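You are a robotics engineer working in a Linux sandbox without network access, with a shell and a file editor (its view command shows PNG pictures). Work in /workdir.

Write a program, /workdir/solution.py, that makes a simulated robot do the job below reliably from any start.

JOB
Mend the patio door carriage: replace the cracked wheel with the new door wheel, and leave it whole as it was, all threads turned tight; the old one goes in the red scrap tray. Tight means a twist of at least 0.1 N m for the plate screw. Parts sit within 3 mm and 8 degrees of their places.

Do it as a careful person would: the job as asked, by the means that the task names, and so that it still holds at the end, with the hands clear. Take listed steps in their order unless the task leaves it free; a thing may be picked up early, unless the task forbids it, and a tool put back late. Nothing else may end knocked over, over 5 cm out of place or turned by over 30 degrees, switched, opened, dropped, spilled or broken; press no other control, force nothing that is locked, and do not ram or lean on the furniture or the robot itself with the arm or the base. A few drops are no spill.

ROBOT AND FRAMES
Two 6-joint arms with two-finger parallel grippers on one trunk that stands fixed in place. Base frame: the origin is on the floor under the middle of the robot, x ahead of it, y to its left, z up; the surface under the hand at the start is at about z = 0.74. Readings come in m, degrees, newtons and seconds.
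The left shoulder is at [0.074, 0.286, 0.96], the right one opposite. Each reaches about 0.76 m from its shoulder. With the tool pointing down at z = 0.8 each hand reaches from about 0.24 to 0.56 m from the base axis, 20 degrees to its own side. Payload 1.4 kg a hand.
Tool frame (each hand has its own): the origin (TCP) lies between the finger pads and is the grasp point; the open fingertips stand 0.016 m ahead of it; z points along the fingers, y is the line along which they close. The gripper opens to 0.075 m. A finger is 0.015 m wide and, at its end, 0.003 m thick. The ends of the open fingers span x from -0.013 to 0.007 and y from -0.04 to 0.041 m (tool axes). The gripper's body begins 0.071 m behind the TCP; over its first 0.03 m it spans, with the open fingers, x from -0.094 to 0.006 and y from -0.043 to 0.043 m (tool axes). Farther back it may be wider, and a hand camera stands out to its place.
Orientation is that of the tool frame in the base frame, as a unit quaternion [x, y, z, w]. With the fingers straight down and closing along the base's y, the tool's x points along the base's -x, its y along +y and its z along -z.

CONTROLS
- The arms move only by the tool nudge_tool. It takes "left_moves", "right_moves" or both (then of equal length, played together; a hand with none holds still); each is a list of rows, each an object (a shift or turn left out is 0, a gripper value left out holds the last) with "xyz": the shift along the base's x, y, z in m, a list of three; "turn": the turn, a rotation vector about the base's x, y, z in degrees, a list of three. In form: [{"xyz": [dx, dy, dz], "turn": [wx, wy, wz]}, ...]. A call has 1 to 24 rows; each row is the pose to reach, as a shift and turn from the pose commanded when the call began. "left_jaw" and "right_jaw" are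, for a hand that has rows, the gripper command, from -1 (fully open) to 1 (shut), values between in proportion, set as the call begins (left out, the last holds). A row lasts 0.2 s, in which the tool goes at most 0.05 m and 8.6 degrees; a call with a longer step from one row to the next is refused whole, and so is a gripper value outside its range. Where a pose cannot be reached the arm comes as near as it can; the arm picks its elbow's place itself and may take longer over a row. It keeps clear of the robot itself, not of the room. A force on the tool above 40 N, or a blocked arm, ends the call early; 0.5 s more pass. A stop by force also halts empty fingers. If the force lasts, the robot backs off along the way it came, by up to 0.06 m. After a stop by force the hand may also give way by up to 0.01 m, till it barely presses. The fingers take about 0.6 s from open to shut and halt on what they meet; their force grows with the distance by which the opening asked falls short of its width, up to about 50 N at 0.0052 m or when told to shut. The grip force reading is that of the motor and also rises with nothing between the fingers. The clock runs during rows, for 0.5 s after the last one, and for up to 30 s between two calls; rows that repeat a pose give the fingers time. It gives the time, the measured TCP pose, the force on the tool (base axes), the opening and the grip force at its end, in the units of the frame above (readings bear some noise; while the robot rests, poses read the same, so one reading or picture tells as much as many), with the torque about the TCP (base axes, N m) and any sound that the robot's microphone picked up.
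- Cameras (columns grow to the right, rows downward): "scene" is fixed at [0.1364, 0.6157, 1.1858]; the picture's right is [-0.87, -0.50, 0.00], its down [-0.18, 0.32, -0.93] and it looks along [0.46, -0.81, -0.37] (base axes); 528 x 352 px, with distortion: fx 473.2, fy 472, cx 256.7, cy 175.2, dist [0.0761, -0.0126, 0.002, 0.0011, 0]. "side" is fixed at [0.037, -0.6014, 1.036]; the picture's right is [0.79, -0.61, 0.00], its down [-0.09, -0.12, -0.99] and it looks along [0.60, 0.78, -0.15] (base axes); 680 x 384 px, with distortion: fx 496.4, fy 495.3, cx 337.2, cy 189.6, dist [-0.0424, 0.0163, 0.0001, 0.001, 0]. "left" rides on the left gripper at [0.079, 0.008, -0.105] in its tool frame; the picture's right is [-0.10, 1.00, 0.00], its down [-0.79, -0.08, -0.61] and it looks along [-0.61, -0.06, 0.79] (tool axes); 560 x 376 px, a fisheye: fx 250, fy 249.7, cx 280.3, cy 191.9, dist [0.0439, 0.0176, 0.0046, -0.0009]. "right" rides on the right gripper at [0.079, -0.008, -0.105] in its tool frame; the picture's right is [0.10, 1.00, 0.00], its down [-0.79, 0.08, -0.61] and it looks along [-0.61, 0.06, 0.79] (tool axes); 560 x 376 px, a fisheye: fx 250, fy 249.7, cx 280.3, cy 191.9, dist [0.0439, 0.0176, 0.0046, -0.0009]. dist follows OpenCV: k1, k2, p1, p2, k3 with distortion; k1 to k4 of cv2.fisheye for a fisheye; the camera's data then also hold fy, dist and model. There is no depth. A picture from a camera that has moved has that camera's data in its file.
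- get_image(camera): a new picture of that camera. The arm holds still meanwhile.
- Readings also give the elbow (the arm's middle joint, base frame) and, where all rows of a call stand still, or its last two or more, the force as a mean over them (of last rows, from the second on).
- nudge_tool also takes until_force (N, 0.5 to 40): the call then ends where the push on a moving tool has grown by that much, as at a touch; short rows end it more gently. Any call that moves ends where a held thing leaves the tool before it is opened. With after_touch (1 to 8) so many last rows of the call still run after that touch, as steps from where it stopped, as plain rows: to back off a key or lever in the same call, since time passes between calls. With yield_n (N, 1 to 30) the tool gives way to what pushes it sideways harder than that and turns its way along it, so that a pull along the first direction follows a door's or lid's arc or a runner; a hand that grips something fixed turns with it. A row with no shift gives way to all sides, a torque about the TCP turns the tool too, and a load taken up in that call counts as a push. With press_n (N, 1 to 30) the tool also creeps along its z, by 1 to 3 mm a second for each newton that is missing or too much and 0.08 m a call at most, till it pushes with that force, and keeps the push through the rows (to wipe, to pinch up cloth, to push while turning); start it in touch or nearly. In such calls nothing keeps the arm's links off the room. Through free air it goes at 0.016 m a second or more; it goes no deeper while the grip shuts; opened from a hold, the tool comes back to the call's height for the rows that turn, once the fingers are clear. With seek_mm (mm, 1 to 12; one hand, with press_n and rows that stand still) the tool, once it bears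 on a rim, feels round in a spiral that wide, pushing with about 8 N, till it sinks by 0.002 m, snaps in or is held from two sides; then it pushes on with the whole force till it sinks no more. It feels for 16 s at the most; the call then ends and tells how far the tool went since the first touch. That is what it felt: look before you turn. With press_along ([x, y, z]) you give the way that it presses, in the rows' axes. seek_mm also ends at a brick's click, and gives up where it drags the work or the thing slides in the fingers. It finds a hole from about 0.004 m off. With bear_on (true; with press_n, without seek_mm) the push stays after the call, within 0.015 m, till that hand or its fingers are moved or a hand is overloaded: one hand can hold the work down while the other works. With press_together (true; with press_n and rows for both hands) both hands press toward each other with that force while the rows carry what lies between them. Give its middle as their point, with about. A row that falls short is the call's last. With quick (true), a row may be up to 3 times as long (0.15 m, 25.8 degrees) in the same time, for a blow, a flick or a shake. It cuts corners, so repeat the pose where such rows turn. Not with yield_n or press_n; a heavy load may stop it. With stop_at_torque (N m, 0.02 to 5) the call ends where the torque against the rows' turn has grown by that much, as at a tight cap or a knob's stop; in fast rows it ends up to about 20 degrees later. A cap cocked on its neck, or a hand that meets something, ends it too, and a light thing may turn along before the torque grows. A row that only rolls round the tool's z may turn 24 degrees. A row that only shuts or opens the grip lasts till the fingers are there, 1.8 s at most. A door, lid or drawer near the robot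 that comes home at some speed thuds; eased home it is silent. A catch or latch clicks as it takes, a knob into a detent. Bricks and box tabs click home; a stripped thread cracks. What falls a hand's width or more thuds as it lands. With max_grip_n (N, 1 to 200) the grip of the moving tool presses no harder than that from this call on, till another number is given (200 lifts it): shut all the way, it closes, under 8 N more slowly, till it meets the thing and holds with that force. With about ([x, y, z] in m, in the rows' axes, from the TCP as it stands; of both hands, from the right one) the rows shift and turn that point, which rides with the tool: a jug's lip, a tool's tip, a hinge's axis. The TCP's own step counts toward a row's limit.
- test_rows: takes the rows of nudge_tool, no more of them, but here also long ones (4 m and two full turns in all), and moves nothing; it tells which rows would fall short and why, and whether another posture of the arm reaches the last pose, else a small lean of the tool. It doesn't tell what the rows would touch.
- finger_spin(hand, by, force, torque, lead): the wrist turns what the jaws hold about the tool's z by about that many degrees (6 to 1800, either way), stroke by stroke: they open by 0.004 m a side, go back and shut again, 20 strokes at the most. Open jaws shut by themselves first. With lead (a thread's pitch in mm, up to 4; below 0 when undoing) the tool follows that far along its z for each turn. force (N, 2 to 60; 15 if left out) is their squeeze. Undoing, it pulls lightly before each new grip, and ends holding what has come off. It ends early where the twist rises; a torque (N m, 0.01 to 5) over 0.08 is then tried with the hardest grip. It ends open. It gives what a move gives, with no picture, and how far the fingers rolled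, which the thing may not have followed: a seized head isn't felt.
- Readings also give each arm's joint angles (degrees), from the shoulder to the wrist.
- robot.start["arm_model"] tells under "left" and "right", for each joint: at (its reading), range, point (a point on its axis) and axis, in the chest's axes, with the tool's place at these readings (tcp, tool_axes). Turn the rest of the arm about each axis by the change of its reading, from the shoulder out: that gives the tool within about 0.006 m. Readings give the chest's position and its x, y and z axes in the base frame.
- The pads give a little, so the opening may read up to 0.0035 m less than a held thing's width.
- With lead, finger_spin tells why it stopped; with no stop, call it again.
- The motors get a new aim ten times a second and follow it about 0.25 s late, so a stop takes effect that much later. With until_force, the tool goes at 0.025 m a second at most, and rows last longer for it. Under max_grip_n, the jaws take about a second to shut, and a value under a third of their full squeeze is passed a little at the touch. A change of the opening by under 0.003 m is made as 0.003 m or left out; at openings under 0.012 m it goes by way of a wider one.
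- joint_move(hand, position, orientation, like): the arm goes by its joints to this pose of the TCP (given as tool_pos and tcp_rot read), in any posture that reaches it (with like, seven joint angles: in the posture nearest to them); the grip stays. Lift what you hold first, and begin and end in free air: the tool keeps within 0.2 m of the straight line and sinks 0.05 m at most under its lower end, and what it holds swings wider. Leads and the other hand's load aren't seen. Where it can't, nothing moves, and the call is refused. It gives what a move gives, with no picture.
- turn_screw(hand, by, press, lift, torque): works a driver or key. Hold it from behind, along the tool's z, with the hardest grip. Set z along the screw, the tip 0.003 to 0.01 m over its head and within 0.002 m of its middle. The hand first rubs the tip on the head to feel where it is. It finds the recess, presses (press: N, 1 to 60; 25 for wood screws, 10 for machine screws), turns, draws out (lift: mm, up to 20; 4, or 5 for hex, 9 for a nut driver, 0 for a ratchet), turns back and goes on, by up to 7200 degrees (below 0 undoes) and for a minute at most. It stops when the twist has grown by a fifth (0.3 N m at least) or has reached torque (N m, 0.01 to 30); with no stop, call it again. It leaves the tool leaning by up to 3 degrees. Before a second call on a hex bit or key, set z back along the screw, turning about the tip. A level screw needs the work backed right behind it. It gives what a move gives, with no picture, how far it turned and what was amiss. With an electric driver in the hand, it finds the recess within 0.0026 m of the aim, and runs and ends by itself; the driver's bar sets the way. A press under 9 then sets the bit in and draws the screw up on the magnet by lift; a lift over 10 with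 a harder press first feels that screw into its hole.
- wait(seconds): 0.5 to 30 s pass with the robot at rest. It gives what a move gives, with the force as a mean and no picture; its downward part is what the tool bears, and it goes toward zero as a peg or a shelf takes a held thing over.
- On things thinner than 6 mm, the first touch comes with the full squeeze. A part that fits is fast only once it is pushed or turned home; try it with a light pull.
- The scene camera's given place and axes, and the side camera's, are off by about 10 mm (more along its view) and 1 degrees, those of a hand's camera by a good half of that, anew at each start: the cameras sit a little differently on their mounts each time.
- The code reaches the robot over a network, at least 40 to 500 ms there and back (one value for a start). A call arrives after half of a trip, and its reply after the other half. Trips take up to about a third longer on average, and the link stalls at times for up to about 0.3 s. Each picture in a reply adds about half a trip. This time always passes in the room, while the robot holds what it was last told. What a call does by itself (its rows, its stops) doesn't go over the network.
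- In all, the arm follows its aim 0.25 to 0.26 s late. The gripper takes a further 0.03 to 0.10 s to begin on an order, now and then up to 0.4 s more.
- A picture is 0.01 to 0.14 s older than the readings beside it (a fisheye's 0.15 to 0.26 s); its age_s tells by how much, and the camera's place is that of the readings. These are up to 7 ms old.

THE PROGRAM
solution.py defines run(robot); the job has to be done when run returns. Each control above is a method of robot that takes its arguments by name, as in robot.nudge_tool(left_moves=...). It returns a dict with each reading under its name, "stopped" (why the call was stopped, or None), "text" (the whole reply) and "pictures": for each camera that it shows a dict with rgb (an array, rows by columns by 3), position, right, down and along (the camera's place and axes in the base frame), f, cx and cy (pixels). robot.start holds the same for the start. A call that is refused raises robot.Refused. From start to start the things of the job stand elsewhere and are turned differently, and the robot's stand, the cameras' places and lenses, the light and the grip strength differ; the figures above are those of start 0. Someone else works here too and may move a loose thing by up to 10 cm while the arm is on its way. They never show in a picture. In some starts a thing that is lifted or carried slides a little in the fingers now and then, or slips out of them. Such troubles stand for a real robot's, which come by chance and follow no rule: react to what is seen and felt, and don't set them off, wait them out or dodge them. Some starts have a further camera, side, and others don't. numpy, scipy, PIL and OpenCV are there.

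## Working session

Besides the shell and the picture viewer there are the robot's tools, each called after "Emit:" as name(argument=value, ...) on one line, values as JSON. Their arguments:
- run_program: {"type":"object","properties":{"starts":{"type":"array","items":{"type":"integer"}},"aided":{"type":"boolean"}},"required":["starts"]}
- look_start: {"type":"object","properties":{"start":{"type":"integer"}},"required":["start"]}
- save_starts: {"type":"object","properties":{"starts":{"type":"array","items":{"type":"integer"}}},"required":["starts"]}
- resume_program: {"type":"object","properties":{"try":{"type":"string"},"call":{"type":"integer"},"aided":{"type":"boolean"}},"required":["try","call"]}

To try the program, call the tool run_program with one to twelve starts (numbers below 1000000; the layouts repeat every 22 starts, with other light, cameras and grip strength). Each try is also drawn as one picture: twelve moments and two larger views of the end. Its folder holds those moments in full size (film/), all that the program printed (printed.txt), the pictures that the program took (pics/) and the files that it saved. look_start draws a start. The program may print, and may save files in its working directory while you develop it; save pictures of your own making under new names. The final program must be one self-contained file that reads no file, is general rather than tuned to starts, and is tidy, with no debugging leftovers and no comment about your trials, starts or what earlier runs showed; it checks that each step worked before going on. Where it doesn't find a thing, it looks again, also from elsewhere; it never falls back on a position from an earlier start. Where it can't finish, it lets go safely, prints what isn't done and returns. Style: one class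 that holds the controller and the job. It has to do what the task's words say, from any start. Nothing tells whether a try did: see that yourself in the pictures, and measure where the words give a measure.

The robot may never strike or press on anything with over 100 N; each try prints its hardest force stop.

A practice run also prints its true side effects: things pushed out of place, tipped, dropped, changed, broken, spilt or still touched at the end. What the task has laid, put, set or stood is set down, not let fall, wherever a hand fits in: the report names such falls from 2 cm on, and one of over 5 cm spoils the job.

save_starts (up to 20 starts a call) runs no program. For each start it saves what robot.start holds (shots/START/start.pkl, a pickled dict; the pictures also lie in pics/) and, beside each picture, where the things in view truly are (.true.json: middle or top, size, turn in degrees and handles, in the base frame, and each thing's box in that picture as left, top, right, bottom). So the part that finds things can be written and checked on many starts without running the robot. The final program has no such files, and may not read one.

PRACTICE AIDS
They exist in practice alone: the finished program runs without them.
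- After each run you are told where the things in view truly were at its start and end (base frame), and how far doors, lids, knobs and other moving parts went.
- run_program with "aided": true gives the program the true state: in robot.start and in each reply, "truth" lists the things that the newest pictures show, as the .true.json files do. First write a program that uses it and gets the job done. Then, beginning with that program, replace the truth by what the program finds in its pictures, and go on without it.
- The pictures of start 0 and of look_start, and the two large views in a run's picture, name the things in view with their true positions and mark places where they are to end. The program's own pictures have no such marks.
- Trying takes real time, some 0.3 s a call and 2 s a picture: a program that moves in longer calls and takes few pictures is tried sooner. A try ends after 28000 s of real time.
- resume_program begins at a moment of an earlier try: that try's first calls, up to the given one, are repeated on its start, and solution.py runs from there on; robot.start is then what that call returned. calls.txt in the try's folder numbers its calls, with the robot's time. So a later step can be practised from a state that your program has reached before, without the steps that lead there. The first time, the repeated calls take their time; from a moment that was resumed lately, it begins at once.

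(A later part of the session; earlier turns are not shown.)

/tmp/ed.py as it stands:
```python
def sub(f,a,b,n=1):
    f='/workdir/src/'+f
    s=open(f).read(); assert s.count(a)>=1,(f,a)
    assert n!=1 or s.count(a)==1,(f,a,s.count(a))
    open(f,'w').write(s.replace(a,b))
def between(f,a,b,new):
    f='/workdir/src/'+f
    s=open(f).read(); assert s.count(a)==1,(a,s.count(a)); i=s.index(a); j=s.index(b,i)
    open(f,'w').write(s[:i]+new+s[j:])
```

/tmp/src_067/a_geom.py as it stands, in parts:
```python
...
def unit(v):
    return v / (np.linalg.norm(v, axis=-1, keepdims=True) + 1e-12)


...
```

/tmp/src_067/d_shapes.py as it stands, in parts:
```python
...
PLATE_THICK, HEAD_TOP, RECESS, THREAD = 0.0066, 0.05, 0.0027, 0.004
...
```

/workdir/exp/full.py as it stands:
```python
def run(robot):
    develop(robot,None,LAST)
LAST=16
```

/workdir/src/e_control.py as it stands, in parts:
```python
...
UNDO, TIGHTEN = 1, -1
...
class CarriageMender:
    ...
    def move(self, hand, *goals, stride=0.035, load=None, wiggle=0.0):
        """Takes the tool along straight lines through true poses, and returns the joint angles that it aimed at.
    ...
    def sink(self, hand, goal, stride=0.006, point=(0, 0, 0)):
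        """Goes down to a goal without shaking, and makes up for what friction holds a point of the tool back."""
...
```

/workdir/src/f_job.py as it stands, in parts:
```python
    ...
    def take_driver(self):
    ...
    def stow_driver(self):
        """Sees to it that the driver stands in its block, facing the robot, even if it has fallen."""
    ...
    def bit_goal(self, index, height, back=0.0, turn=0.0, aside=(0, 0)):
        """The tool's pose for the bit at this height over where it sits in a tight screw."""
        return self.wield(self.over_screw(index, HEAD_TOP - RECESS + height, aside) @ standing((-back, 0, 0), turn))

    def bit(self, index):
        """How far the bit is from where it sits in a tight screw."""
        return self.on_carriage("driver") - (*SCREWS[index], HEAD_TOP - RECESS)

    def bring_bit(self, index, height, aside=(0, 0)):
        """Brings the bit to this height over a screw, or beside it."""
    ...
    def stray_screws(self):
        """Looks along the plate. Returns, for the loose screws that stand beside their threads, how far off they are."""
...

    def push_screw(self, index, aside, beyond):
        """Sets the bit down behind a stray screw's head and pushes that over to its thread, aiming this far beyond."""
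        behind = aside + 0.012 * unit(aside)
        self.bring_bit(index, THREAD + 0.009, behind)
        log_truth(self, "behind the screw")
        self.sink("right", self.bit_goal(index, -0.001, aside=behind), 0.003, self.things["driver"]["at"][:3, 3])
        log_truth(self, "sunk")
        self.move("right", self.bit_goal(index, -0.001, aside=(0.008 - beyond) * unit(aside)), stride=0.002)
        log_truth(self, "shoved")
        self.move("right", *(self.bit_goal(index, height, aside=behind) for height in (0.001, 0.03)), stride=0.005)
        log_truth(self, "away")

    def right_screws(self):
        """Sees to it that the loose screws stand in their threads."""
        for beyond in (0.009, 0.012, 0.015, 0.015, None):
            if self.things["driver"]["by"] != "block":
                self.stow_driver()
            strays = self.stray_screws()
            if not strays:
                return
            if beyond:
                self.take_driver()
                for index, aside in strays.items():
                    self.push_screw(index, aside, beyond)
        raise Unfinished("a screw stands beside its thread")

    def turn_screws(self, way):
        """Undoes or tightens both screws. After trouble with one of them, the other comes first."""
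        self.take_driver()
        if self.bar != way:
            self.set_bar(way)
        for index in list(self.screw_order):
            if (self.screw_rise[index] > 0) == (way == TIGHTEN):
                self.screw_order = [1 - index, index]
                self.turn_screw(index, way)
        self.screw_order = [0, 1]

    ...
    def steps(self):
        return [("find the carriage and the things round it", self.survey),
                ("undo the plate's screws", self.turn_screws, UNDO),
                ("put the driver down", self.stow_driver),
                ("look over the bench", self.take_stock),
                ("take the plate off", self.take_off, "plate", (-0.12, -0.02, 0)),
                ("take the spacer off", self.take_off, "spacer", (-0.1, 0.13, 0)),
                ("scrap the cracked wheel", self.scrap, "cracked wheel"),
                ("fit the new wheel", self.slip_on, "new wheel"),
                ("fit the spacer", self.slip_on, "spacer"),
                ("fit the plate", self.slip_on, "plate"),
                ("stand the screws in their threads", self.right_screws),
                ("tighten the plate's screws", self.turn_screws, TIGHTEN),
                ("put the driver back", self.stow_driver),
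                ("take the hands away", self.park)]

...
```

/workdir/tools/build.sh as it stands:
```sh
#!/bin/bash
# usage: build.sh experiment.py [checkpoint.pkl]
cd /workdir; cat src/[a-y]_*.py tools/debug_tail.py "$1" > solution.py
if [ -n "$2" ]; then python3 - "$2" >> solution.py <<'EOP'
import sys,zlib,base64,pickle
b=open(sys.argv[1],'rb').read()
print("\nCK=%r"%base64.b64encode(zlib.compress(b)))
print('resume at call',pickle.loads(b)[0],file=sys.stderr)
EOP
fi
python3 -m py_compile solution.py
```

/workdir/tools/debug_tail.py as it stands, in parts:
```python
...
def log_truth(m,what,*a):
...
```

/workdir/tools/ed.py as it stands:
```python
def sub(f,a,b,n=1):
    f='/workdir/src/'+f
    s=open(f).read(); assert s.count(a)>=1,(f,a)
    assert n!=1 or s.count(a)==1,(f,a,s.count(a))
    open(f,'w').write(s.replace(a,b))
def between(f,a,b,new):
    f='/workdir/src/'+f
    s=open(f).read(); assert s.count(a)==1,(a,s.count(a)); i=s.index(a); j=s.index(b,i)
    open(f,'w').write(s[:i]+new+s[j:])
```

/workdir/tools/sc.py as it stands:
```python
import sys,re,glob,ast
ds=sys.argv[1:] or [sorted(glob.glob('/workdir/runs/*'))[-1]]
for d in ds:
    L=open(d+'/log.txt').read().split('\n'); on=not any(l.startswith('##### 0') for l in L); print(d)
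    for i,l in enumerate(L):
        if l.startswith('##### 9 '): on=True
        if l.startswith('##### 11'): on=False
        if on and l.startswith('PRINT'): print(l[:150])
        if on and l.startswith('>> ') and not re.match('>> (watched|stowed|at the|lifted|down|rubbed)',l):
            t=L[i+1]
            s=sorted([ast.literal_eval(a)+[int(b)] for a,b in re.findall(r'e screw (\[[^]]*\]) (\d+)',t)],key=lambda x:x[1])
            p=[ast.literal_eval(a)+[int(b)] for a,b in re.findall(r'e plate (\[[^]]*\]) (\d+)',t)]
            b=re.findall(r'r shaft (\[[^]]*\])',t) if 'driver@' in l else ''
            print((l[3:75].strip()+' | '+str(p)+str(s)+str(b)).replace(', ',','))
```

```bash
cd /workdir; python3 tools/sc.py
```

```text
/workdir/runs/088_start64
start  plate@[0.1,0.7,41.9] | [[0,0,51,1]][[0,-94,46,0],[5,98,47,1]]
unloaded  plate@[-0.0,0.6,40.2] | [[0,0,50,1]][[0,-94,46,0],[5,98,47,1]]
seated plate [0.1,0.0,0.1,0.1,-0.6,0.1] | [[0,0,48,0]][[0,-94,46,0],[5,98,47,0]]
stray? 0 0.49 0.53 [-1.3 -0. ] | [[0,0,48,0]][[0,-94,46,0],[5,98,47,0]]
stray? 1 0.22 0.58 [4.5 3.4] | [[0,0,48,0]][[0,-94,46,0],[5,98,47,0]]
behind the screw  driver@[14.9,104.5,61.6] | [[0,0,48,0]][[0,-94,46,0],[5,98,47,0]]['[16,106,63]']
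sunk  driver@[14.3,105.2,46.4] | [[0,0,48,0]][[0,-94,46,0],[5,98,47,0]]['[16,106,48]']
shoved  driver@[9.1,98.8,46.1] | [[-1,0,48,0]][[0,-94,46,0],[5,97,47,1]]['[12,101,48]']
away  driver@[14.1,104.5,71.7] | [[-1,0,48,0]][[0,-94,46,0],[7,97,47,1]]['[18,106,73]']
stray? 0 0.44 0.47 [-1.2 -0.3] | [[0,0,48,0]][[0,-94,46,0],[0,94,46,0]]
stray? 1 0.48 0.52 [-1.9 -0.8] | [[0,0,48,0]][[0,-94,46,0],[0,94,46,0]]
```

```bash
cd /workdir; cat > /tmp/p3.py <<'EOF'
exec(open('/workdir/tools/ed.py').read())
between('f_job.py','    def push_screw(self, index, aside, beyond):','    def turn_screws(self, way):','''    def push_screw(self, index, aside):
        """Sets the bit down behind a stray screw's head and pushes that, harder and harder, over to its thread."""
        behind = aside + 0.012 * unit(aside)
        self.bring_bit(index, THREAD + 0.009, behind)
        log_truth(self, "behind the screw")
        self.sink("right", self.bit_goal(index, -0.001, aside=behind), 0.003, self.things["driver"]["at"][:3, 3])
        log_truth(self, "sunk")
        for beyond in (0, 0.004, 0.008, 0.012):
            self.move("right", self.bit_goal(index, -0.001, aside=-beyond * unit(aside)), stride=0.002)
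            log_truth(self, "shoved")
            if self.bit(index)[:2] @ unit(aside) < 0.0065:
                break
        self.move("right", *(self.bit_goal(index, height, aside=behind) for height in (0.001, 0.03)), stride=0.005)
        log_truth(self, "away")

    def right_screws(self):
        """Sees to it that the loose screws stand in their threads."""
        for _ in range(3):
            if self.things["driver"]["by"] != "block":
                self.stow_driver()
            strays = self.stray_screws()
            if not strays:
                return
            self.take_driver()
            for index, aside in strays.items():
                self.push_screw(index, aside)

''')
sub('f_job.py','''        self.take_driver()
        if self.bar != way:''','''        if way == TIGHTEN:
            self.right_screws()
        self.take_driver()
        if self.bar != way:''')
sub('f_job.py','''                ("stand the screws in their threads", self.right_screws),
''','')
EOF
python3 /tmp/p3.py; cat runs/067_start100/printed.txt; ls runs/067_start100 runs/067_start100/film; tail -3 runs/067_start100/calls.txt; grep -h "PRINT" runs/0[3-6]*/log.txt | sed -E 's/:.*stopped in.*//' | sort | uniq -c | sort -rn | head -30
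```

```text
Trying again: the driver slipped out of the fingers.
Stopping: the driver can't be brought within reach. Not done: tighten the plate's screws, put the driver back.
runs/067_start100:
calls.txt
film
film.png
pics
printed.txt
solution.py

runs/067_start100/film:
00_0s.png
01_38s.png
02_64s.png
03_100s.png
04_132s.png
05_164s.png
06_205s.png
07_258s.png
08_324s.png
09_435s.png
10_546s.png
11_651s.png
312 641.6 s nudge_tool
313 641.7 s get_image
314 651.3 s nudge_tool
     65 PRINT Trying again: the bit missed the recess.
     12 PRINT Trying again: the driver slipped out of the fingers.
      9 PRINT Trying again: the arm stopped early: out of reach.
      9 PRINT Trying again: a screw stood beside its hole.
      9 PRINT Trying again
      7 PRINT Trying again: the spacer is not where it was.
      6 PRINT Trying again: the fingers missed the plate.
      5 PRINT Unfinished: the driver can't be brought within reach
      5 PRINT Unfinished: the bit missed the recess
      5 PRINT Trying again: the driver is not where it was.
      4 PRINT Trying again: the driver doesn't go into its hole.
      3 PRINT Trying again: the plate slipped out of the fingers.
      3 PRINT Traceback (most recent call last):
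      2 PRINT Unfinished: the driver is nowhere to be seen
      2 PRINT Trying again: the spacer slipped out of the fingers.
      2 PRINT Trying again: the spacer doesn't sit on its seat.
      2 PRINT Trying again: the spacer can't be made out in the hand.
      2 PRINT Trying again: the new wheel slipped out of the fingers.
      2 PRINT Trying again: the new wheel is not where it was.
      1 PRINT w [72.8 29.3 39.2] [72.3 33.6 38.4] [-14.2, -7.5, -2.0] [-11.1, -7.6, -18.9] 439.4 []
      1 PRINT w [72.8 29.3 39.2] [72.3 33.6 38.4] [-13.6, -6.9, -2.2] [-11.1, -7.6, -18.9] 441.2 []
      1 PRINT w [72.  30.8 38.4] [71.5 31.7 37.7] [-3.9, -2.0, -1.0] [0.5, 0.2, 1.1] 434.6 []
      1 PRINT w [72.  30.8 38.4] [71.4 32.  37.5] [-3.3, -2.9, -0.3] [0.6, 0.2, 1.2] 436.4 []
      1 PRINT w [71.3 32.2 37.7] [70.9 33.  37.3] [-4.0, -1.6, -1.3] [0.1, -0.5, 0.7] 429.8 []
      1 PRINT w [71.3 32.2 37.7] [70.8 33.2 37.1] [-3.7, -2.3, -1.8] [0.2, -0.4, 0.8] 431.6 []
      1 PRINT w [70.1 34.8 36.4] [69.9 35.3 36.1] [-0.3, -1.0, -0.7] [-0.2, -0.3, -0.7] 426.8 []
      1 PRINT w [70.1 34.8 36.4] [69.8 35.4 36. ] [-1.3, -0.5, -1.0] [-0.3, -0.3, -0.7] 425.0 []
      1 PRINT w [50.1 64.1 27.2] [51.9 63.6 27.7] [3.8, 2.0, -0.7] [-2.6, -1.6, -15.0] 446.0 []
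      1 PRINT back [50.1 64.1 27.2] [51.7 63.8 28.4] [5.3, 2.8, -2.0] [-5.0, -4.1, -14.9] 443.2 ["right joints allow a turn about the tool's z of: [120.0, -120.0]"]
      1 PRINT [-15.3  55.6  19.3  60.5  67.8 -26. ] [-15.4, 59.9, 0.0, 17.0, 65.5, 68.0, -25.9]
```

View /workdir/runs/067_start100/film.png

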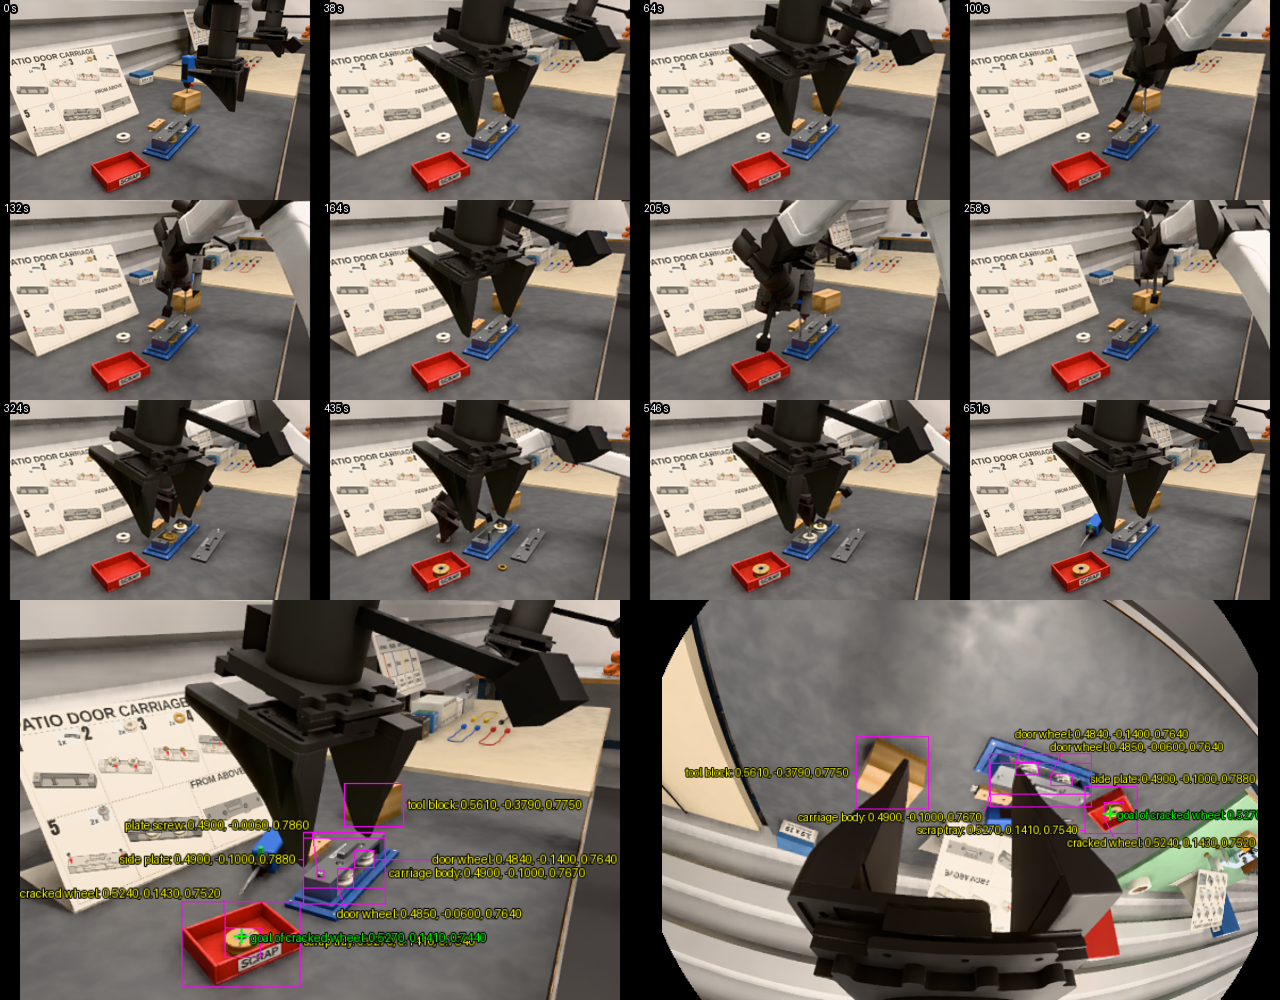

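```bash
cd /workdir; tools/build.sh exp/full.py; cat tools/sum.py
```

```text
import sys,re,glob
for r in sys.argv[1:]:
    for f in sorted(glob.glob(f'/workdir/runs/{r}*/log.txt')):
        L=open(f).read().split('\n'); step=''; out=[]; last=''
        for l in L:
            if l.startswith('#####'): step=l.split()[1]
            if l.startswith('=== checkpoint'): last=l[15:]
            if l.startswith('PRINT'): out.append(f'[{step}] '+l[6:].replace('Trying again: ','')[:90])
            if 'Unfinished' in l and ':' in l and 'raise' not in l or 'Error' in l: out.append('!! '+l[:150])
            if 'stopped in' in l and 'play' in l or 'out of reach' in l and 'play' in l: out.append(f'[{step}] ~'+l.split('0.0')[0].split()[1]+' '+re.search(r'(stopped in|out of reach).*',l)[0][:60])
            if l.startswith('>> seated plate'): out.append('plate '+l[15:52])
            if l.startswith('      T ') and prev.startswith('>> seated plate'): out[-1]+=' '+' '.join(p[8:] for p in l[8:].split(' | ') if 'screw' in p)
            prev=l
        print(f.split('/')[-2],'last ck',last); 
        for o in out: print('    ',o)
```

Emit:
run_program(starts=[110,111,112,113,114,115,116,117,118,119,120], aided=true)

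```text
start 110: the program ran to its end; ended at 962 s after 434 calls; force stops 0; side effects: none; picture: runs/089_start110/film.png
truly, at the start (base frame, m): door wheel middle [0.6, -0.029, 0.748], turned 132.0 degrees; door wheel middle [0.484, -0.14, 0.764], turned -90.0 degrees; side plate middle [0.49, -0.1, 0.788], turned -90.0 degrees; plate screw middle [0.49, -0.006, 0.782], turned -90.0 degrees; plate screw middle [0.49, -0.194, 0.782], turned -90.0 degrees; cracked wheel middle [0.484, -0.06, 0.764], turned -90.0 degrees; red scrap tray top [0.536, 0.13, 0.744], turned -34.0 degrees; carriage body middle [0.49, -0.1, 0.767], turned -90.0 degrees; electric cross screwdriver middle [0.6, -0.343, 0.899], turned -94.0 degrees; way bar (green end pushed in: it drives in; red: o middle [0.595, -0.343, 0.848], slid to 0.005 (shut -0.005, open 0.005); electric cross screwdriver shaft middle [0.6, -0.344, 0.795], turned to -0.0 degrees (shut 0.0, open 360.0); tool block middle [0.601, -0.344, 0.775], turned -94.0 degrees; scrap tray middle [0.536, 0.13, 0.754], turned -124.0 degrees
truly, at the end (base frame, m): door wheel middle [0.484, -0.06, 0.764], turned 118.0 degrees; door wheel middle [0.484, -0.14, 0.764], turned -90.0 degrees; side plate middle [0.489, -0.101, 0.788], turned -90.0 degrees; plate screw middle [0.49, -0.006, 0.782], turned 7.0 degrees; plate screw middle [0.49, -0.194, 0.782], turned 32.0 degrees; cracked wheel middle [0.538, 0.13, 0.752], turned -123.0 degrees; red scrap tray top [0.536, 0.13, 0.744], turned -34.0 degrees; electric cross screwdriver middle [0.6, -0.347, 0.899], turned -94.0 degrees; way bar (green end pushed in: it drives in; red: o middle [0.595, -0.345, 0.848], slid to 0.005 (shut -0.005, open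 0.005); electric cross screwdriver shaft middle [0.6, -0.344, 0.795], turned to 8073.0 degrees (shut 0.0, open 360.0); tool block middle [0.601, -0.344, 0.775], turned -94.0 degrees; scrap tray middle [0.536, 0.13, 0.754], turned -124.0 degrees; carriage body middle [0.49, -0.1, 0.767], turned -90.0 degrees
truly, parts that move: way bar (green end pushed in: it drives in; red: o slides from -5 (shut) to 5 (open) mm: 5 at the start, -5 to 5 on the way, 5 at the end; electric cross screwdriver shaft turns from 0 (shut) to 360 (open) degrees: -0 at the start, -0 to 11249.1 on the way, 8073 at the end
Trying again: the bit missed the recess.
Trying again: the spacer is not where it was.
Trying again: the spacer is not where it was.

start 111: the program ran to its end; ended at 942 s after 382 calls; force stops 0; side effects: none; picture: runs/089_start111/film.png
truly, at the start (base frame, m): door wheel middle [0.357, -0.237, 0.748], turned -124.0 degrees; door wheel middle [0.484, -0.14, 0.764], turned -90.0 degrees; side plate middle [0.49, -0.1, 0.788], turned -90.0 degrees; plate screw middle [0.49, -0.006, 0.782], turned -90.0 degrees; plate screw middle [0.49, -0.194, 0.782], turned -90.0 degrees; cracked wheel middle [0.484, -0.06, 0.764], turned -90.0 degrees; red scrap tray top [0.557, 0.178, 0.744], turned 23.0 degrees; electric cross screwdriver middle [0.502, -0.374, 0.899], turned -68.0 degrees; way bar (green end pushed in: it drives in; red: o middle [0.498, -0.376, 0.848], slid to 0.005 (shut -0.005, open 0.005); electric cross screwdriver shaft middle [0.503, -0.374, 0.795], turned to -0.0 degrees (shut 0.0, open 360.0); carriage body middle [0.49, -0.1, 0.767], turned -90.0 degrees; tool block middle [0.503, -0.373, 0.775], turned -68.0 degrees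; scrap tray middle [0.557, 0.178, 0.754], turned -67.0 degrees
truly, at the end (base frame, m): door wheel middle [0.484, -0.06, 0.764], turned -130.0 degrees; door wheel middle [0.484, -0.14, 0.764], turned -90.0 degrees; side plate middle [0.489, -0.1, 0.788], turned -90.0 degrees; plate screw middle [0.49, -0.006, 0.782], turned -84.0 degrees; plate screw middle [0.49, -0.194, 0.782], turned 136.0 degrees; cracked wheel middle [0.554, 0.179, 0.752], turned -112.0 degrees; red scrap tray top [0.557, 0.178, 0.744], turned 23.0 degrees; electric cross screwdriver middle [0.506, -0.375, 0.899], turned -68.0 degrees; way bar (green end pushed in: it drives in; red: o middle [0.5, -0.376, 0.849], slid to 0.005 (shut -0.005, open 0.005); electric cross screwdriver shaft middle [0.503, -0.374, 0.795], turned to 8879.3 degrees (shut 0.0, open 360.0); tool block middle [0.503, -0.373, 0.775], turned -68.0 degrees; carriage body middle [0.49, -0.1, 0.767], turned -90.0 degrees; scrap tray middle [0.557, 0.178, 0.754], turned -67.0 degrees
truly, parts that move: way bar (green end pushed in: it drives in; red: o slides from -5 (shut) to 5 (open) mm: 5 at the start, -5 to 5 on the way, 5 at the end; electric cross screwdriver shaft turns from 0 (shut) to 360 (open) degrees: -0 at the start, -0 to 11989.6 on the way, 8879.3 at the end

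start 112: the program ran to its end; ended at 817 s after 410 calls; force stops 0; side effects: none; picture: runs/089_start112/film.png
truly, at the start (base frame, m): door wheel middle [0.371, -0.125, 0.748], turned -103.0 degrees; door wheel middle [0.484, -0.04, 0.764], turned -90.0 degrees; side plate middle [0.49, 0.0, 0.788], turned -90.0 degrees; plate screw middle [0.49, 0.094, 0.782], turned -90.0 degrees; plate screw middle [0.49, -0.094, 0.782], turned -90.0 degrees; cracked wheel middle [0.484, 0.04, 0.764], turned -90.0 degrees; red scrap tray top [0.611, 0.108, 0.744], turned -124.0 degrees; electric cross screwdriver middle [0.6, -0.225, 0.899], turned -117.0 degrees; way bar (green end pushed in: it drives in; red: o middle [0.596, -0.223, 0.848], slid to 0.005 (shut -0.005, open 0.005); carriage body middle [0.49, 0.0, 0.767], turned -90.0 degrees; electric cross screwdriver shaft middle [0.601, -0.225, 0.795], turned to -0.0 degrees (shut 0.0, open 360.0); tool block middle [0.601, -0.226, 0.775], turned -117.0 degrees; scrap tray middle [0.611, 0.108, 0.754], turned 146.0 degrees
truly, at the end (base frame, m): door wheel middle [0.484, 0.04, 0.764], turned -133.0 degrees; door wheel middle [0.484, -0.04, 0.764], turned -90.0 degrees; side plate middle [0.49, -0.001, 0.788], turned -91.0 degrees; plate screw middle [0.49, -0.094, 0.782], turned -1.0 degrees; cracked wheel middle [0.603, 0.115, 0.752], turned -126.0 degrees; red scrap tray top [0.611, 0.108, 0.744], turned -124.0 degrees; electric cross screwdriver middle [0.601, -0.223, 0.899], turned -117.0 degrees; way bar (green end pushed in: it drives in; red: o middle [0.596, -0.222, 0.848], slid to 0.005 (shut -0.005, open 0.005); electric cross screwdriver shaft middle [0.6, -0.225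, 0.795], turned to 6854.2 degrees (shut 0.0, open 360.0); tool block middle [0.6, -0.225, 0.775], turned -118.0 degrees
truly, parts that move: way bar (green end pushed in: it drives in; red: o slides from -5 (shut) to 5 (open) mm: 5 at the start, -5 to 5 on the way, 5 at the end; electric cross screwdriver shaft turns from 0 (shut) to 360 (open) degrees: -0 at the start, -0 to 10007.4 on the way, 6854.2 at the end

start 113: the program ran to its end; ended at 3383 s after 1657 calls; force stops 0; side effects: none; picture: runs/089_start113/film.png
truly, at the start (base frame, m): door wheel middle [0.582, 0.0, 0.748], turned -44.0 degrees; door wheel middle [0.484, -0.14, 0.764], turned -90.0 degrees; side plate middle [0.49, -0.1, 0.788], turned -90.0 degrees; plate screw middle [0.49, -0.006, 0.782], turned -90.0 degrees; plate screw middle [0.49, -0.194, 0.782], turned -90.0 degrees; cracked wheel middle [0.484, -0.06, 0.764], turned -90.0 degrees; red scrap tray top [0.509, 0.137, 0.744], turned 22.0 degrees; scrap tray middle [0.509, 0.137, 0.754], turned -68.0 degrees; carriage body middle [0.49, -0.1, 0.767], turned -90.0 degrees; electric cross screwdriver middle [0.63, -0.349, 0.899], turned -68.0 degrees; way bar (green end pushed in: it drives in; red: o middle [0.626, -0.35, 0.848], slid to 0.005 (shut -0.005, open 0.005)
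truly, at the end (base frame, m): door wheel middle [0.484, -0.06, 0.764], turned -61.0 degrees; door wheel middle [0.483, -0.14, 0.764], turned -90.0 degrees; side plate middle [0.489, -0.1, 0.788], turned -90.0 degrees; plate screw middle [0.34, -0.089, 0.744], turned 174.0 degrees; plate screw middle [0.489, -0.194, 0.782], turned -19.0 degrees; cracked wheel middle [0.512, 0.136, 0.752], turned -114.0 degrees; red scrap tray top [0.509, 0.137, 0.744], turned 22.0 degrees; electric cross screwdriver middle [0.629, -0.351, 0.899], turned -67.0 degrees; way bar (green end pushed in: it drives in; red: o middle [0.623, -0.353, 0.848], slid to 0.005 (shut -0.005, open 0.005); scrap tray middle [0.509, 0.137, 0.754], turned -68.0 degrees; carriage body middle [0.49, -0.1, 0.767], turned -90.0 degrees; electric cross screwdriver shaft middle [0.628, -0.35, 0.795], turned to 8382.8 degrees (shut 0.0, open 360.0); tool block middle [0.628, -0.349, 0.775], turned -66.0 degrees
truly, parts that move: way bar (green end pushed in: it drives in; red: o slides from -5 (shut) to 5 (open) mm: 5 at the start, -5 to 5 on the way, 5 at the end; electric cross screwdriver shaft turns from 0 (shut) to 360 (open) degrees: -0 at the start, -0 to 10293.8 on the way, 8382.8 at the end
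Trying again: the bit missed the recess.
Trying again: the bit missed the recess.
Trying again: the bit missed the recess.
Trying again: the bit missed the recess.
Trying again: the bit missed the recess.
Trying again: the bit missed the recess.
Trying again: the screw didn't go all the way.
Trying again: the bit missed the recess.
Trying again: the bit missed the recess.
Trying again: the bit missed the recess.
Trying again: the bit missed the recess.
Trying again: the bit missed the recess.
Unfinished: the bit missed the recess

start 114: the program ran to its end; ended at 946 s after 430 calls; force stops 0; side effects: none; picture: runs/089_start114/film.png
truly, at the start (base frame, m): door wheel middle [0.69, -0.207, 0.748], turned 79.0 degrees; door wheel middle [0.534, -0.24, 0.764], turned -90.0 degrees; side plate middle [0.54, -0.2, 0.788], turned -90.0 degrees; plate screw middle [0.54, -0.106, 0.782], turned -90.0 degrees; plate screw middle [0.54, -0.294, 0.782], turned -90.0 degrees; cracked wheel middle [0.534, -0.16, 0.764], turned -90.0 degrees; red scrap tray top [0.659, 0.032, 0.744], turned -18.0 degrees; electric cross screwdriver middle [0.556, -0.42, 0.899], turned -76.0 degrees; way bar (green end pushed in: it drives in; red: o middle [0.552, -0.421, 0.848], slid to 0.005 (shut -0.005, open 0.005); carriage body middle [0.54, -0.2, 0.767], turned -90.0 degrees; electric cross screwdriver shaft middle [0.557, -0.419, 0.795], turned to -0.0 degrees (shut 0.0, open 360.0); tool block middle [0.557, -0.419, 0.775], turned -76.0 degrees; scrap tray middle [0.659, 0.032, 0.754], turned -108.0 degrees
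truly, at the end (base frame, m): door wheel middle [0.534, -0.161, 0.764], turned 84.0 degrees; door wheel middle [0.534, -0.24, 0.764], turned -90.0 degrees; side plate middle [0.539, -0.201, 0.788], turned -90.0 degrees; plate screw middle [0.54, -0.106, 0.782], turned 75.0 degrees; plate screw middle [0.54, -0.294, 0.782], turned -60.0 degrees; cracked wheel middle [0.661, 0.032, 0.752], turned -69.0 degrees; red scrap tray top [0.659, 0.032, 0.744], turned -18.0 degrees; electric cross screwdriver middle [0.559, -0.422, 0.899], turned -75.0 degrees; way bar (green end pushed in: it drives in; red: o middle [0.553, -0.422, 0.849], slid to 0.005 (shut -0.005, open 0.005); electric cross screwdriver shaft middle [0.556, -0.42, 0.795], turned to 8115.1 degrees (shut 0.0, open 360.0); tool block middle [0.556, -0.42, 0.775], turned -75.0 degrees; carriage body middle [0.54, -0.2, 0.767], turned -90.0 degrees
truly, parts that move: way bar (green end pushed in: it drives in; red: o slides from -5 (shut) to 5 (open) mm: 5 at the start, -5 to 5 on the way, 5 at the end; electric cross screwdriver shaft turns from 0 (shut) to 360 (open) degrees: -0 at the start, -0 to 11340.6 on the way, 8115.1 at the end
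Trying again: the cracked wheel slipped out of the fingers.
Trying again: the cracked wheel is not where it was.

start 115: the program ran to its end; ended at 952 s after 376 calls; force stops 0; side effects: none; picture: runs/089_start115/film.png
truly, at the start (base frame, m): door wheel middle [0.348, -0.027, 0.748], turned 151.0 degrees; door wheel middle [0.484, -0.09, 0.764], turned -90.0 degrees; side plate middle [0.49, -0.05, 0.788], turned -90.0 degrees; plate screw middle [0.49, 0.044, 0.782], turned -90.0 degrees; plate screw middle [0.49, -0.144, 0.782], turned -90.0 degrees; cracked wheel middle [0.484, -0.01, 0.764], turned -90.0 degrees; red scrap tray top [0.566, 0.166, 0.744], turned 27.0 degrees; electric cross screwdriver middle [0.512, -0.284, 0.899], turned -63.0 degrees; way bar (green end pushed in: it drives in; red: o middle [0.508, -0.286, 0.848], slid to 0.005 (shut -0.005, open 0.005); carriage body middle [0.49, -0.05, 0.767], turned -90.0 degrees; electric cross screwdriver shaft middle [0.513, -0.284, 0.795], turned to -0.0 degrees (shut 0.0, open 360.0); scrap tray middle [0.566, 0.166, 0.754], turned -63.0 degrees; tool block middle [0.513, -0.284, 0.775], turned -63.0 degrees
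truly, at the end (base frame, m): door wheel middle [0.485, -0.01, 0.764], turned 117.0 degrees; door wheel middle [0.484, -0.09, 0.764], turned -90.0 degrees; side plate middle [0.49, -0.051, 0.788], turned -90.0 degrees; plate screw middle [0.49, 0.044, 0.782], turned 178.0 degrees; plate screw middle [0.49, -0.144, 0.782], turned -81.0 degrees; cracked wheel middle [0.567, 0.165, 0.752], turned -116.0 degrees; red scrap tray top [0.566, 0.166, 0.744], turned 27.0 degrees; electric cross screwdriver middle [0.515, -0.285, 0.899], turned -62.0 degrees; way bar (green end pushed in: it drives in; red: o middle [0.509, -0.287, 0.849], slid to 0.005 (shut -0.005, open 0.005); electric cross screwdriver shaft middle [0.512, -0.284, 0.795], turned to 10758.9 degrees (shut 0.0, open 360.0); tool block middle [0.512, -0.284, 0.775], turned -63.0 degrees; scrap tray middle [0.566, 0.166, 0.754], turned -63.0 degrees; carriage body middle [0.49, -0.05, 0.767], turned -90.0 degrees
truly, parts that move: way bar (green end pushed in: it drives in; red: o slides from -5 (shut) to 5 (open) mm: 5 at the start, -5 to 5 on the way, 5 at the end; electric cross screwdriver shaft turns from 0 (shut) to 360 (open) degrees: -0 at the start, -0 to 13846.4 on the way, 10758.9 at the end

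start 116: the program ran to its end; ended at 972 s after 437 calls; force stops 0; side effects: none; picture: runs/089_start116/film.png
truly, at the start (base frame, m): door wheel middle [0.647, -0.001, 0.748], turned -128.0 degrees; door wheel middle [0.484, -0.09, 0.764], turned -90.0 degrees; side plate middle [0.49, -0.05, 0.788], turned -90.0 degrees; plate screw middle [0.49, 0.044, 0.782], turned -90.0 degrees; plate screw middle [0.49, -0.144, 0.782], turned -90.0 degrees; cracked wheel middle [0.484, -0.01, 0.764], turned -90.0 degrees; red scrap tray top [0.418, 0.17, 0.744], turned -156.0 degrees; electric cross screwdriver middle [0.515, -0.268, 0.899], turned -89.0 degrees; way bar (green end pushed in: it drives in; red: o middle [0.51, -0.268, 0.848], slid to 0.005 (shut -0.005, open 0.005); scrap tray middle [0.418, 0.17, 0.754], turned 114.0 degrees; electric cross screwdriver shaft middle [0.515, -0.268, 0.795], turned to -0.0 degrees (shut 0.0, open 360.0); carriage body middle [0.49, -0.05, 0.767], turned -90.0 degrees; tool block middle [0.516, -0.268, 0.775], turned -89.0 degrees
truly, at the end (base frame, m): door wheel middle [0.484, -0.01, 0.764], turned -166.0 degrees; door wheel middle [0.484, -0.09, 0.764], turned -90.0 degrees; side plate middle [0.489, -0.051, 0.788], turned -90.0 degrees; plate screw middle [0.49, 0.044, 0.782], turned -26.0 degrees; plate screw middle [0.49, -0.144, 0.782], turned 170.0 degrees; cracked wheel middle [0.418, 0.17, 0.752], turned -117.0 degrees; red scrap tray top [0.418, 0.17, 0.744], turned -156.0 degrees; electric cross screwdriver middle [0.518, -0.268, 0.899], turned -90.0 degrees; way bar (green end pushed in: it drives in; red: o middle [0.512, -0.268, 0.849], slid to 0.005 (shut -0.005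, open 0.005); electric cross screwdriver shaft middle [0.515, -0.268, 0.795], turned to 7852.4 degrees (shut 0.0, open 360.0); tool block middle [0.515, -0.268, 0.775], turned -89.0 degrees; scrap tray middle [0.418, 0.17, 0.754], turned 114.0 degrees; carriage body middle [0.49, -0.05, 0.767], turned -90.0 degrees
truly, parts that move: way bar (green end pushed in: it drives in; red: o slides from -5 (shut) to 5 (open) mm: 5 at the start, -5 to 5 on the way, 5 at the end; electric cross screwdriver shaft turns from 0 (shut) to 360 (open) degrees: -0 at the start, -0 to 11001.9 on the way, 7852.4 at the end

start 117: the program ran to its end; ended at 945 s after 465 calls; force stops 0; side effects: none; picture: runs/089_start117/film.png
truly, at the start (base frame, m): door wheel middle [0.579, -0.121, 0.748], turned -84.0 degrees; door wheel middle [0.434, -0.24, 0.764], turned -90.0 degrees; side plate middle [0.44, -0.2, 0.788], turned -90.0 degrees; plate screw middle [0.44, -0.106, 0.782], turned -90.0 degrees; plate screw middle [0.44, -0.294, 0.782], turned -90.0 degrees; cracked wheel middle [0.434, -0.16, 0.764], turned -90.0 degrees; red scrap tray top [0.55, 0.008, 0.744], turned -3.0 degrees; carriage body middle [0.44, -0.2, 0.767], turned -90.0 degrees; electric cross screwdriver middle [0.57, -0.421, 0.899], turned -66.0 degrees; scrap tray middle [0.55, 0.008, 0.754], turned -93.0 degrees; way bar (green end pushed in: it drives in; red: o middle [0.566, -0.423, 0.848], slid to 0.005 (shut -0.005, open 0.005); electric cross screwdriver shaft middle [0.571, -0.421, 0.795], turned to -0.0 degrees (shut 0.0, open 360.0); tool block middle [0.571, -0.421, 0.775], turned -66.0 degrees
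truly, at the end (base frame, m): door wheel middle [0.434, -0.16, 0.764], turned -95.0 degrees; door wheel middle [0.434, -0.24, 0.764], turned -90.0 degrees; side plate middle [0.439, -0.2, 0.788], turned -90.0 degrees; plate screw middle [0.44, -0.106, 0.782], turned 159.0 degrees; plate screw middle [0.44, -0.294, 0.782], turned 149.0 degrees; cracked wheel middle [0.552, 0.009, 0.752], turned -69.0 degrees; red scrap tray top [0.55, 0.008, 0.744], turned -3.0 degrees; electric cross screwdriver middle [0.571, -0.423, 0.899], turned -67.0 degrees; way bar (green end pushed in: it drives in; red: o middle [0.567, -0.424, 0.848], slid to 0.005 (shut -0.005, open 0.005); carriage body middle [0.44, -0.2, 0.767], turned -90.0 degrees; electric cross screwdriver shaft middle [0.571, -0.421, 0.795], turned to 7059.5 degrees (shut 0.0, open 360.0); tool block middle [0.571, -0.421, 0.775], turned -66.0 degrees
truly, parts that move: way bar (green end pushed in: it drives in; red: o slides from -5 (shut) to 5 (open) mm: 5 at the start, -5 to 5 on the way, 5 at the end; electric cross screwdriver shaft turns from 0 (shut) to 360 (open) degrees: -0 at the start, -0 to 10133.4 on the way, 7059.5 at the end

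start 118: the program ran to its end; ended at 915 s after 432 calls; force stops 0; side effects: none; picture: runs/089_start118/film.png
truly, at the start (base frame, m): door wheel middle [0.584, -0.009, 0.748], turned -65.0 degrees; door wheel middle [0.484, -0.14, 0.764], turned -90.0 degrees; side plate middle [0.49, -0.1, 0.788], turned -90.0 degrees; plate screw middle [0.49, -0.006, 0.782], turned -90.0 degrees; plate screw middle [0.49, -0.194, 0.782], turned -90.0 degrees; cracked wheel middle [0.484, -0.06, 0.764], turned -90.0 degrees; red scrap tray top [0.577, 0.102, 0.744], turned -2.0 degrees; electric cross screwdriver middle [0.502, -0.322, 0.899], turned -98.0 degrees; way bar (green end pushed in: it drives in; red: o middle [0.498, -0.321, 0.848], slid to 0.005 (shut -0.005, open 0.005); carriage body middle [0.49, -0.1, 0.767], turned -90.0 degrees; electric cross screwdriver shaft middle [0.503, -0.322, 0.795], turned to -0.0 degrees (shut 0.0, open 360.0); tool block middle [0.503, -0.322, 0.775], turned -98.0 degrees; scrap tray middle [0.577, 0.102, 0.754], turned -92.0 degrees
truly, at the end (base frame, m): door wheel middle [0.485, -0.06, 0.764], turned -86.0 degrees; door wheel middle [0.484, -0.14, 0.764], turned -90.0 degrees; side plate middle [0.489, -0.1, 0.788], turned -90.0 degrees; plate screw middle [0.49, -0.194, 0.782], turned -46.0 degrees; cracked wheel middle [0.581, 0.102, 0.752], turned -120.0 degrees; red scrap tray top [0.577, 0.102, 0.744], turned -2.0 degrees; electric cross screwdriver middle [0.505, -0.323, 0.899], turned -98.0 degrees; way bar (green end pushed in: it drives in; red: o middle [0.499, -0.322, 0.849], slid to 0.005 (shut -0.005, open 0.005); electric cross screwdriver shaft middle [0.503, -0.322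, 0.795], turned to 7257.7 degrees (shut 0.0, open 360.0); tool block middle [0.502, -0.322, 0.775], turned -98.0 degrees; carriage body middle [0.49, -0.1, 0.767], turned -90.0 degrees
truly, parts that move: way bar (green end pushed in: it drives in; red: o slides from -5 (shut) to 5 (open) mm: 5 at the start, -5 to 5 on the way, 5 at the end; electric cross screwdriver shaft turns from 0 (shut) to 360 (open) degrees: -0 at the start, -0 to 10426.4 on the way, 7257.7 at the end
Trying again: the spacer is not where it was.

start 119: the program ran to its end; ended at 830 s after 386 calls; force stops 0; side effects: none; picture: runs/089_start119/film.png
truly, at the start (base frame, m): door wheel middle [0.386, -0.076, 0.748], turned 27.0 degrees; door wheel middle [0.484, -0.14, 0.764], turned -90.0 degrees; side plate middle [0.49, -0.1, 0.788], turned -90.0 degrees; plate screw middle [0.49, -0.006, 0.782], turned -90.0 degrees; plate screw middle [0.49, -0.194, 0.782], turned -90.0 degrees; cracked wheel middle [0.484, -0.06, 0.764], turned -90.0 degrees; red scrap tray top [0.381, 0.106, 0.744], turned -120.0 degrees; electric cross screwdriver middle [0.491, -0.375, 0.899], turned -70.0 degrees; scrap tray middle [0.381, 0.106, 0.754], turned 150.0 degrees; way bar (green end pushed in: it drives in; red: o middle [0.487, -0.377, 0.848], slid to 0.005 (shut -0.005, open 0.005); carriage body middle [0.49, -0.1, 0.767], turned -90.0 degrees; electric cross screwdriver shaft middle [0.492, -0.375, 0.795], turned to -0.0 degrees (shut 0.0, open 360.0); tool block middle [0.492, -0.375, 0.775], turned -70.0 degrees; leaflet middle [0.726, -0.198, 0.873], turned -110.0 degrees
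truly, at the end (base frame, m): door wheel middle [0.485, -0.06, 0.764], turned 1.0 degrees; door wheel middle [0.484, -0.14, 0.764], turned -90.0 degrees; side plate middle [0.489, -0.101, 0.788], turned -90.0 degrees; plate screw middle [0.49, -0.006, 0.782], turned 148.0 degrees; plate screw middle [0.49, -0.194, 0.782], turned 106.0 degrees; cracked wheel middle [0.383, 0.107, 0.752], turned -48.0 degrees; red scrap tray top [0.381, 0.106, 0.744], turned -120.0 degrees; electric cross screwdriver middle [0.49, -0.377, 0.899], turned -70.0 degrees; way bar (green end pushed in: it drives in; red: o middle [0.485, -0.378, 0.848], slid to 0.005 (shut -0.005, open 0.005); electric cross screwdriver shaft middle [0.489, -0.375, 0.795], turned to 7940.8 degrees (shut 0.0, open 360.0); tool block middle [0.49, -0.375, 0.775], turned -70.0 degrees; carriage body middle [0.49, -0.1, 0.767], turned -90.0 degrees; scrap tray middle [0.381, 0.106, 0.754], turned 150.0 degrees
truly, parts that move: way bar (green end pushed in: it drives in; red: o slides from -5 (shut) to 5 (open) mm: 5 at the start, -5 to 5 on the way, 5 at the end; electric cross screwdriver shaft turns from 0 (shut) to 360 (open) degrees: -0 at the start, -0 to 11108 on the way, 7940.8 at the end

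start 120: the program ran to its end; ended at 1184 s after 533 calls; force stops 0; side effects: none; picture: runs/089_start120/film.png
truly, at the start (base frame, m): door wheel middle [0.632, -0.152, 0.748], turned -111.0 degrees; door wheel middle [0.534, -0.24, 0.764], turned -90.0 degrees; side plate middle [0.54, -0.2, 0.788], turned -90.0 degrees; plate screw middle [0.54, -0.106, 0.782], turned -90.0 degrees; plate screw middle [0.54, -0.294, 0.782], turned -90.0 degrees; cracked wheel middle [0.534, -0.16, 0.764], turned -90.0 degrees; red scrap tray top [0.573, 0.028, 0.744], turned 4.0 degrees; carriage body middle [0.54, -0.2, 0.767], turned -90.0 degrees; electric cross screwdriver middle [0.59, -0.453, 0.899], turned -102.0 degrees; way bar (green end pushed in: it drives in; red: o middle [0.586, -0.452, 0.848], slid to 0.005 (shut -0.005, open 0.005); electric cross screwdriver shaft middle [0.591, -0.453, 0.795], turned to -0.0 degrees (shut 0.0, open 360.0); tool block middle [0.591, -0.454, 0.775], turned -102.0 degrees; scrap tray middle [0.573, 0.028, 0.754], turned -86.0 degrees
truly, at the end (base frame, m): door wheel middle [0.534, -0.16, 0.764], turned -121.0 degrees; spacer ring middle [0.534, -0.16, 0.775], turned -108.0 degrees; door wheel middle [0.534, -0.24, 0.764], turned -90.0 degrees; side plate middle [0.54, -0.199, 0.788], turned -91.0 degrees; plate screw middle [0.54, -0.106, 0.782], turned 102.0 degrees; plate screw middle [0.54, -0.294, 0.782], turned -3.0 degrees; cracked wheel middle [0.572, 0.027, 0.752], turned -68.0 degrees; red scrap tray top [0.573, 0.028, 0.744], turned 4.0 degrees; electric cross screwdriver middle [0.59, -0.451, 0.899], turned -102.0 degrees; way bar (green end pushed in: it drives in; red: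 o middle [0.586, -0.451, 0.848], slid to 0.005 (shut -0.005, open 0.005); electric cross screwdriver shaft middle [0.591, -0.453, 0.795], turned to 8119.8 degrees (shut 0.0, open 360.0); tool block middle [0.592, -0.454, 0.775], turned -102.0 degrees; carriage body middle [0.54, -0.2, 0.767], turned -90.0 degrees
truly, parts that move: way bar (green end pushed in: it drives in; red: o slides from -5 (shut) to 5 (open) mm: 5 at the start, -5 to 5 on the way, 5 at the end; electric cross screwdriver shaft turns from 0 (shut) to 360 (open) degrees: -0 at the start, -0 to 11282.9 on the way, 8119.8 at the end
Trying again: the spacer is not where it was.
```

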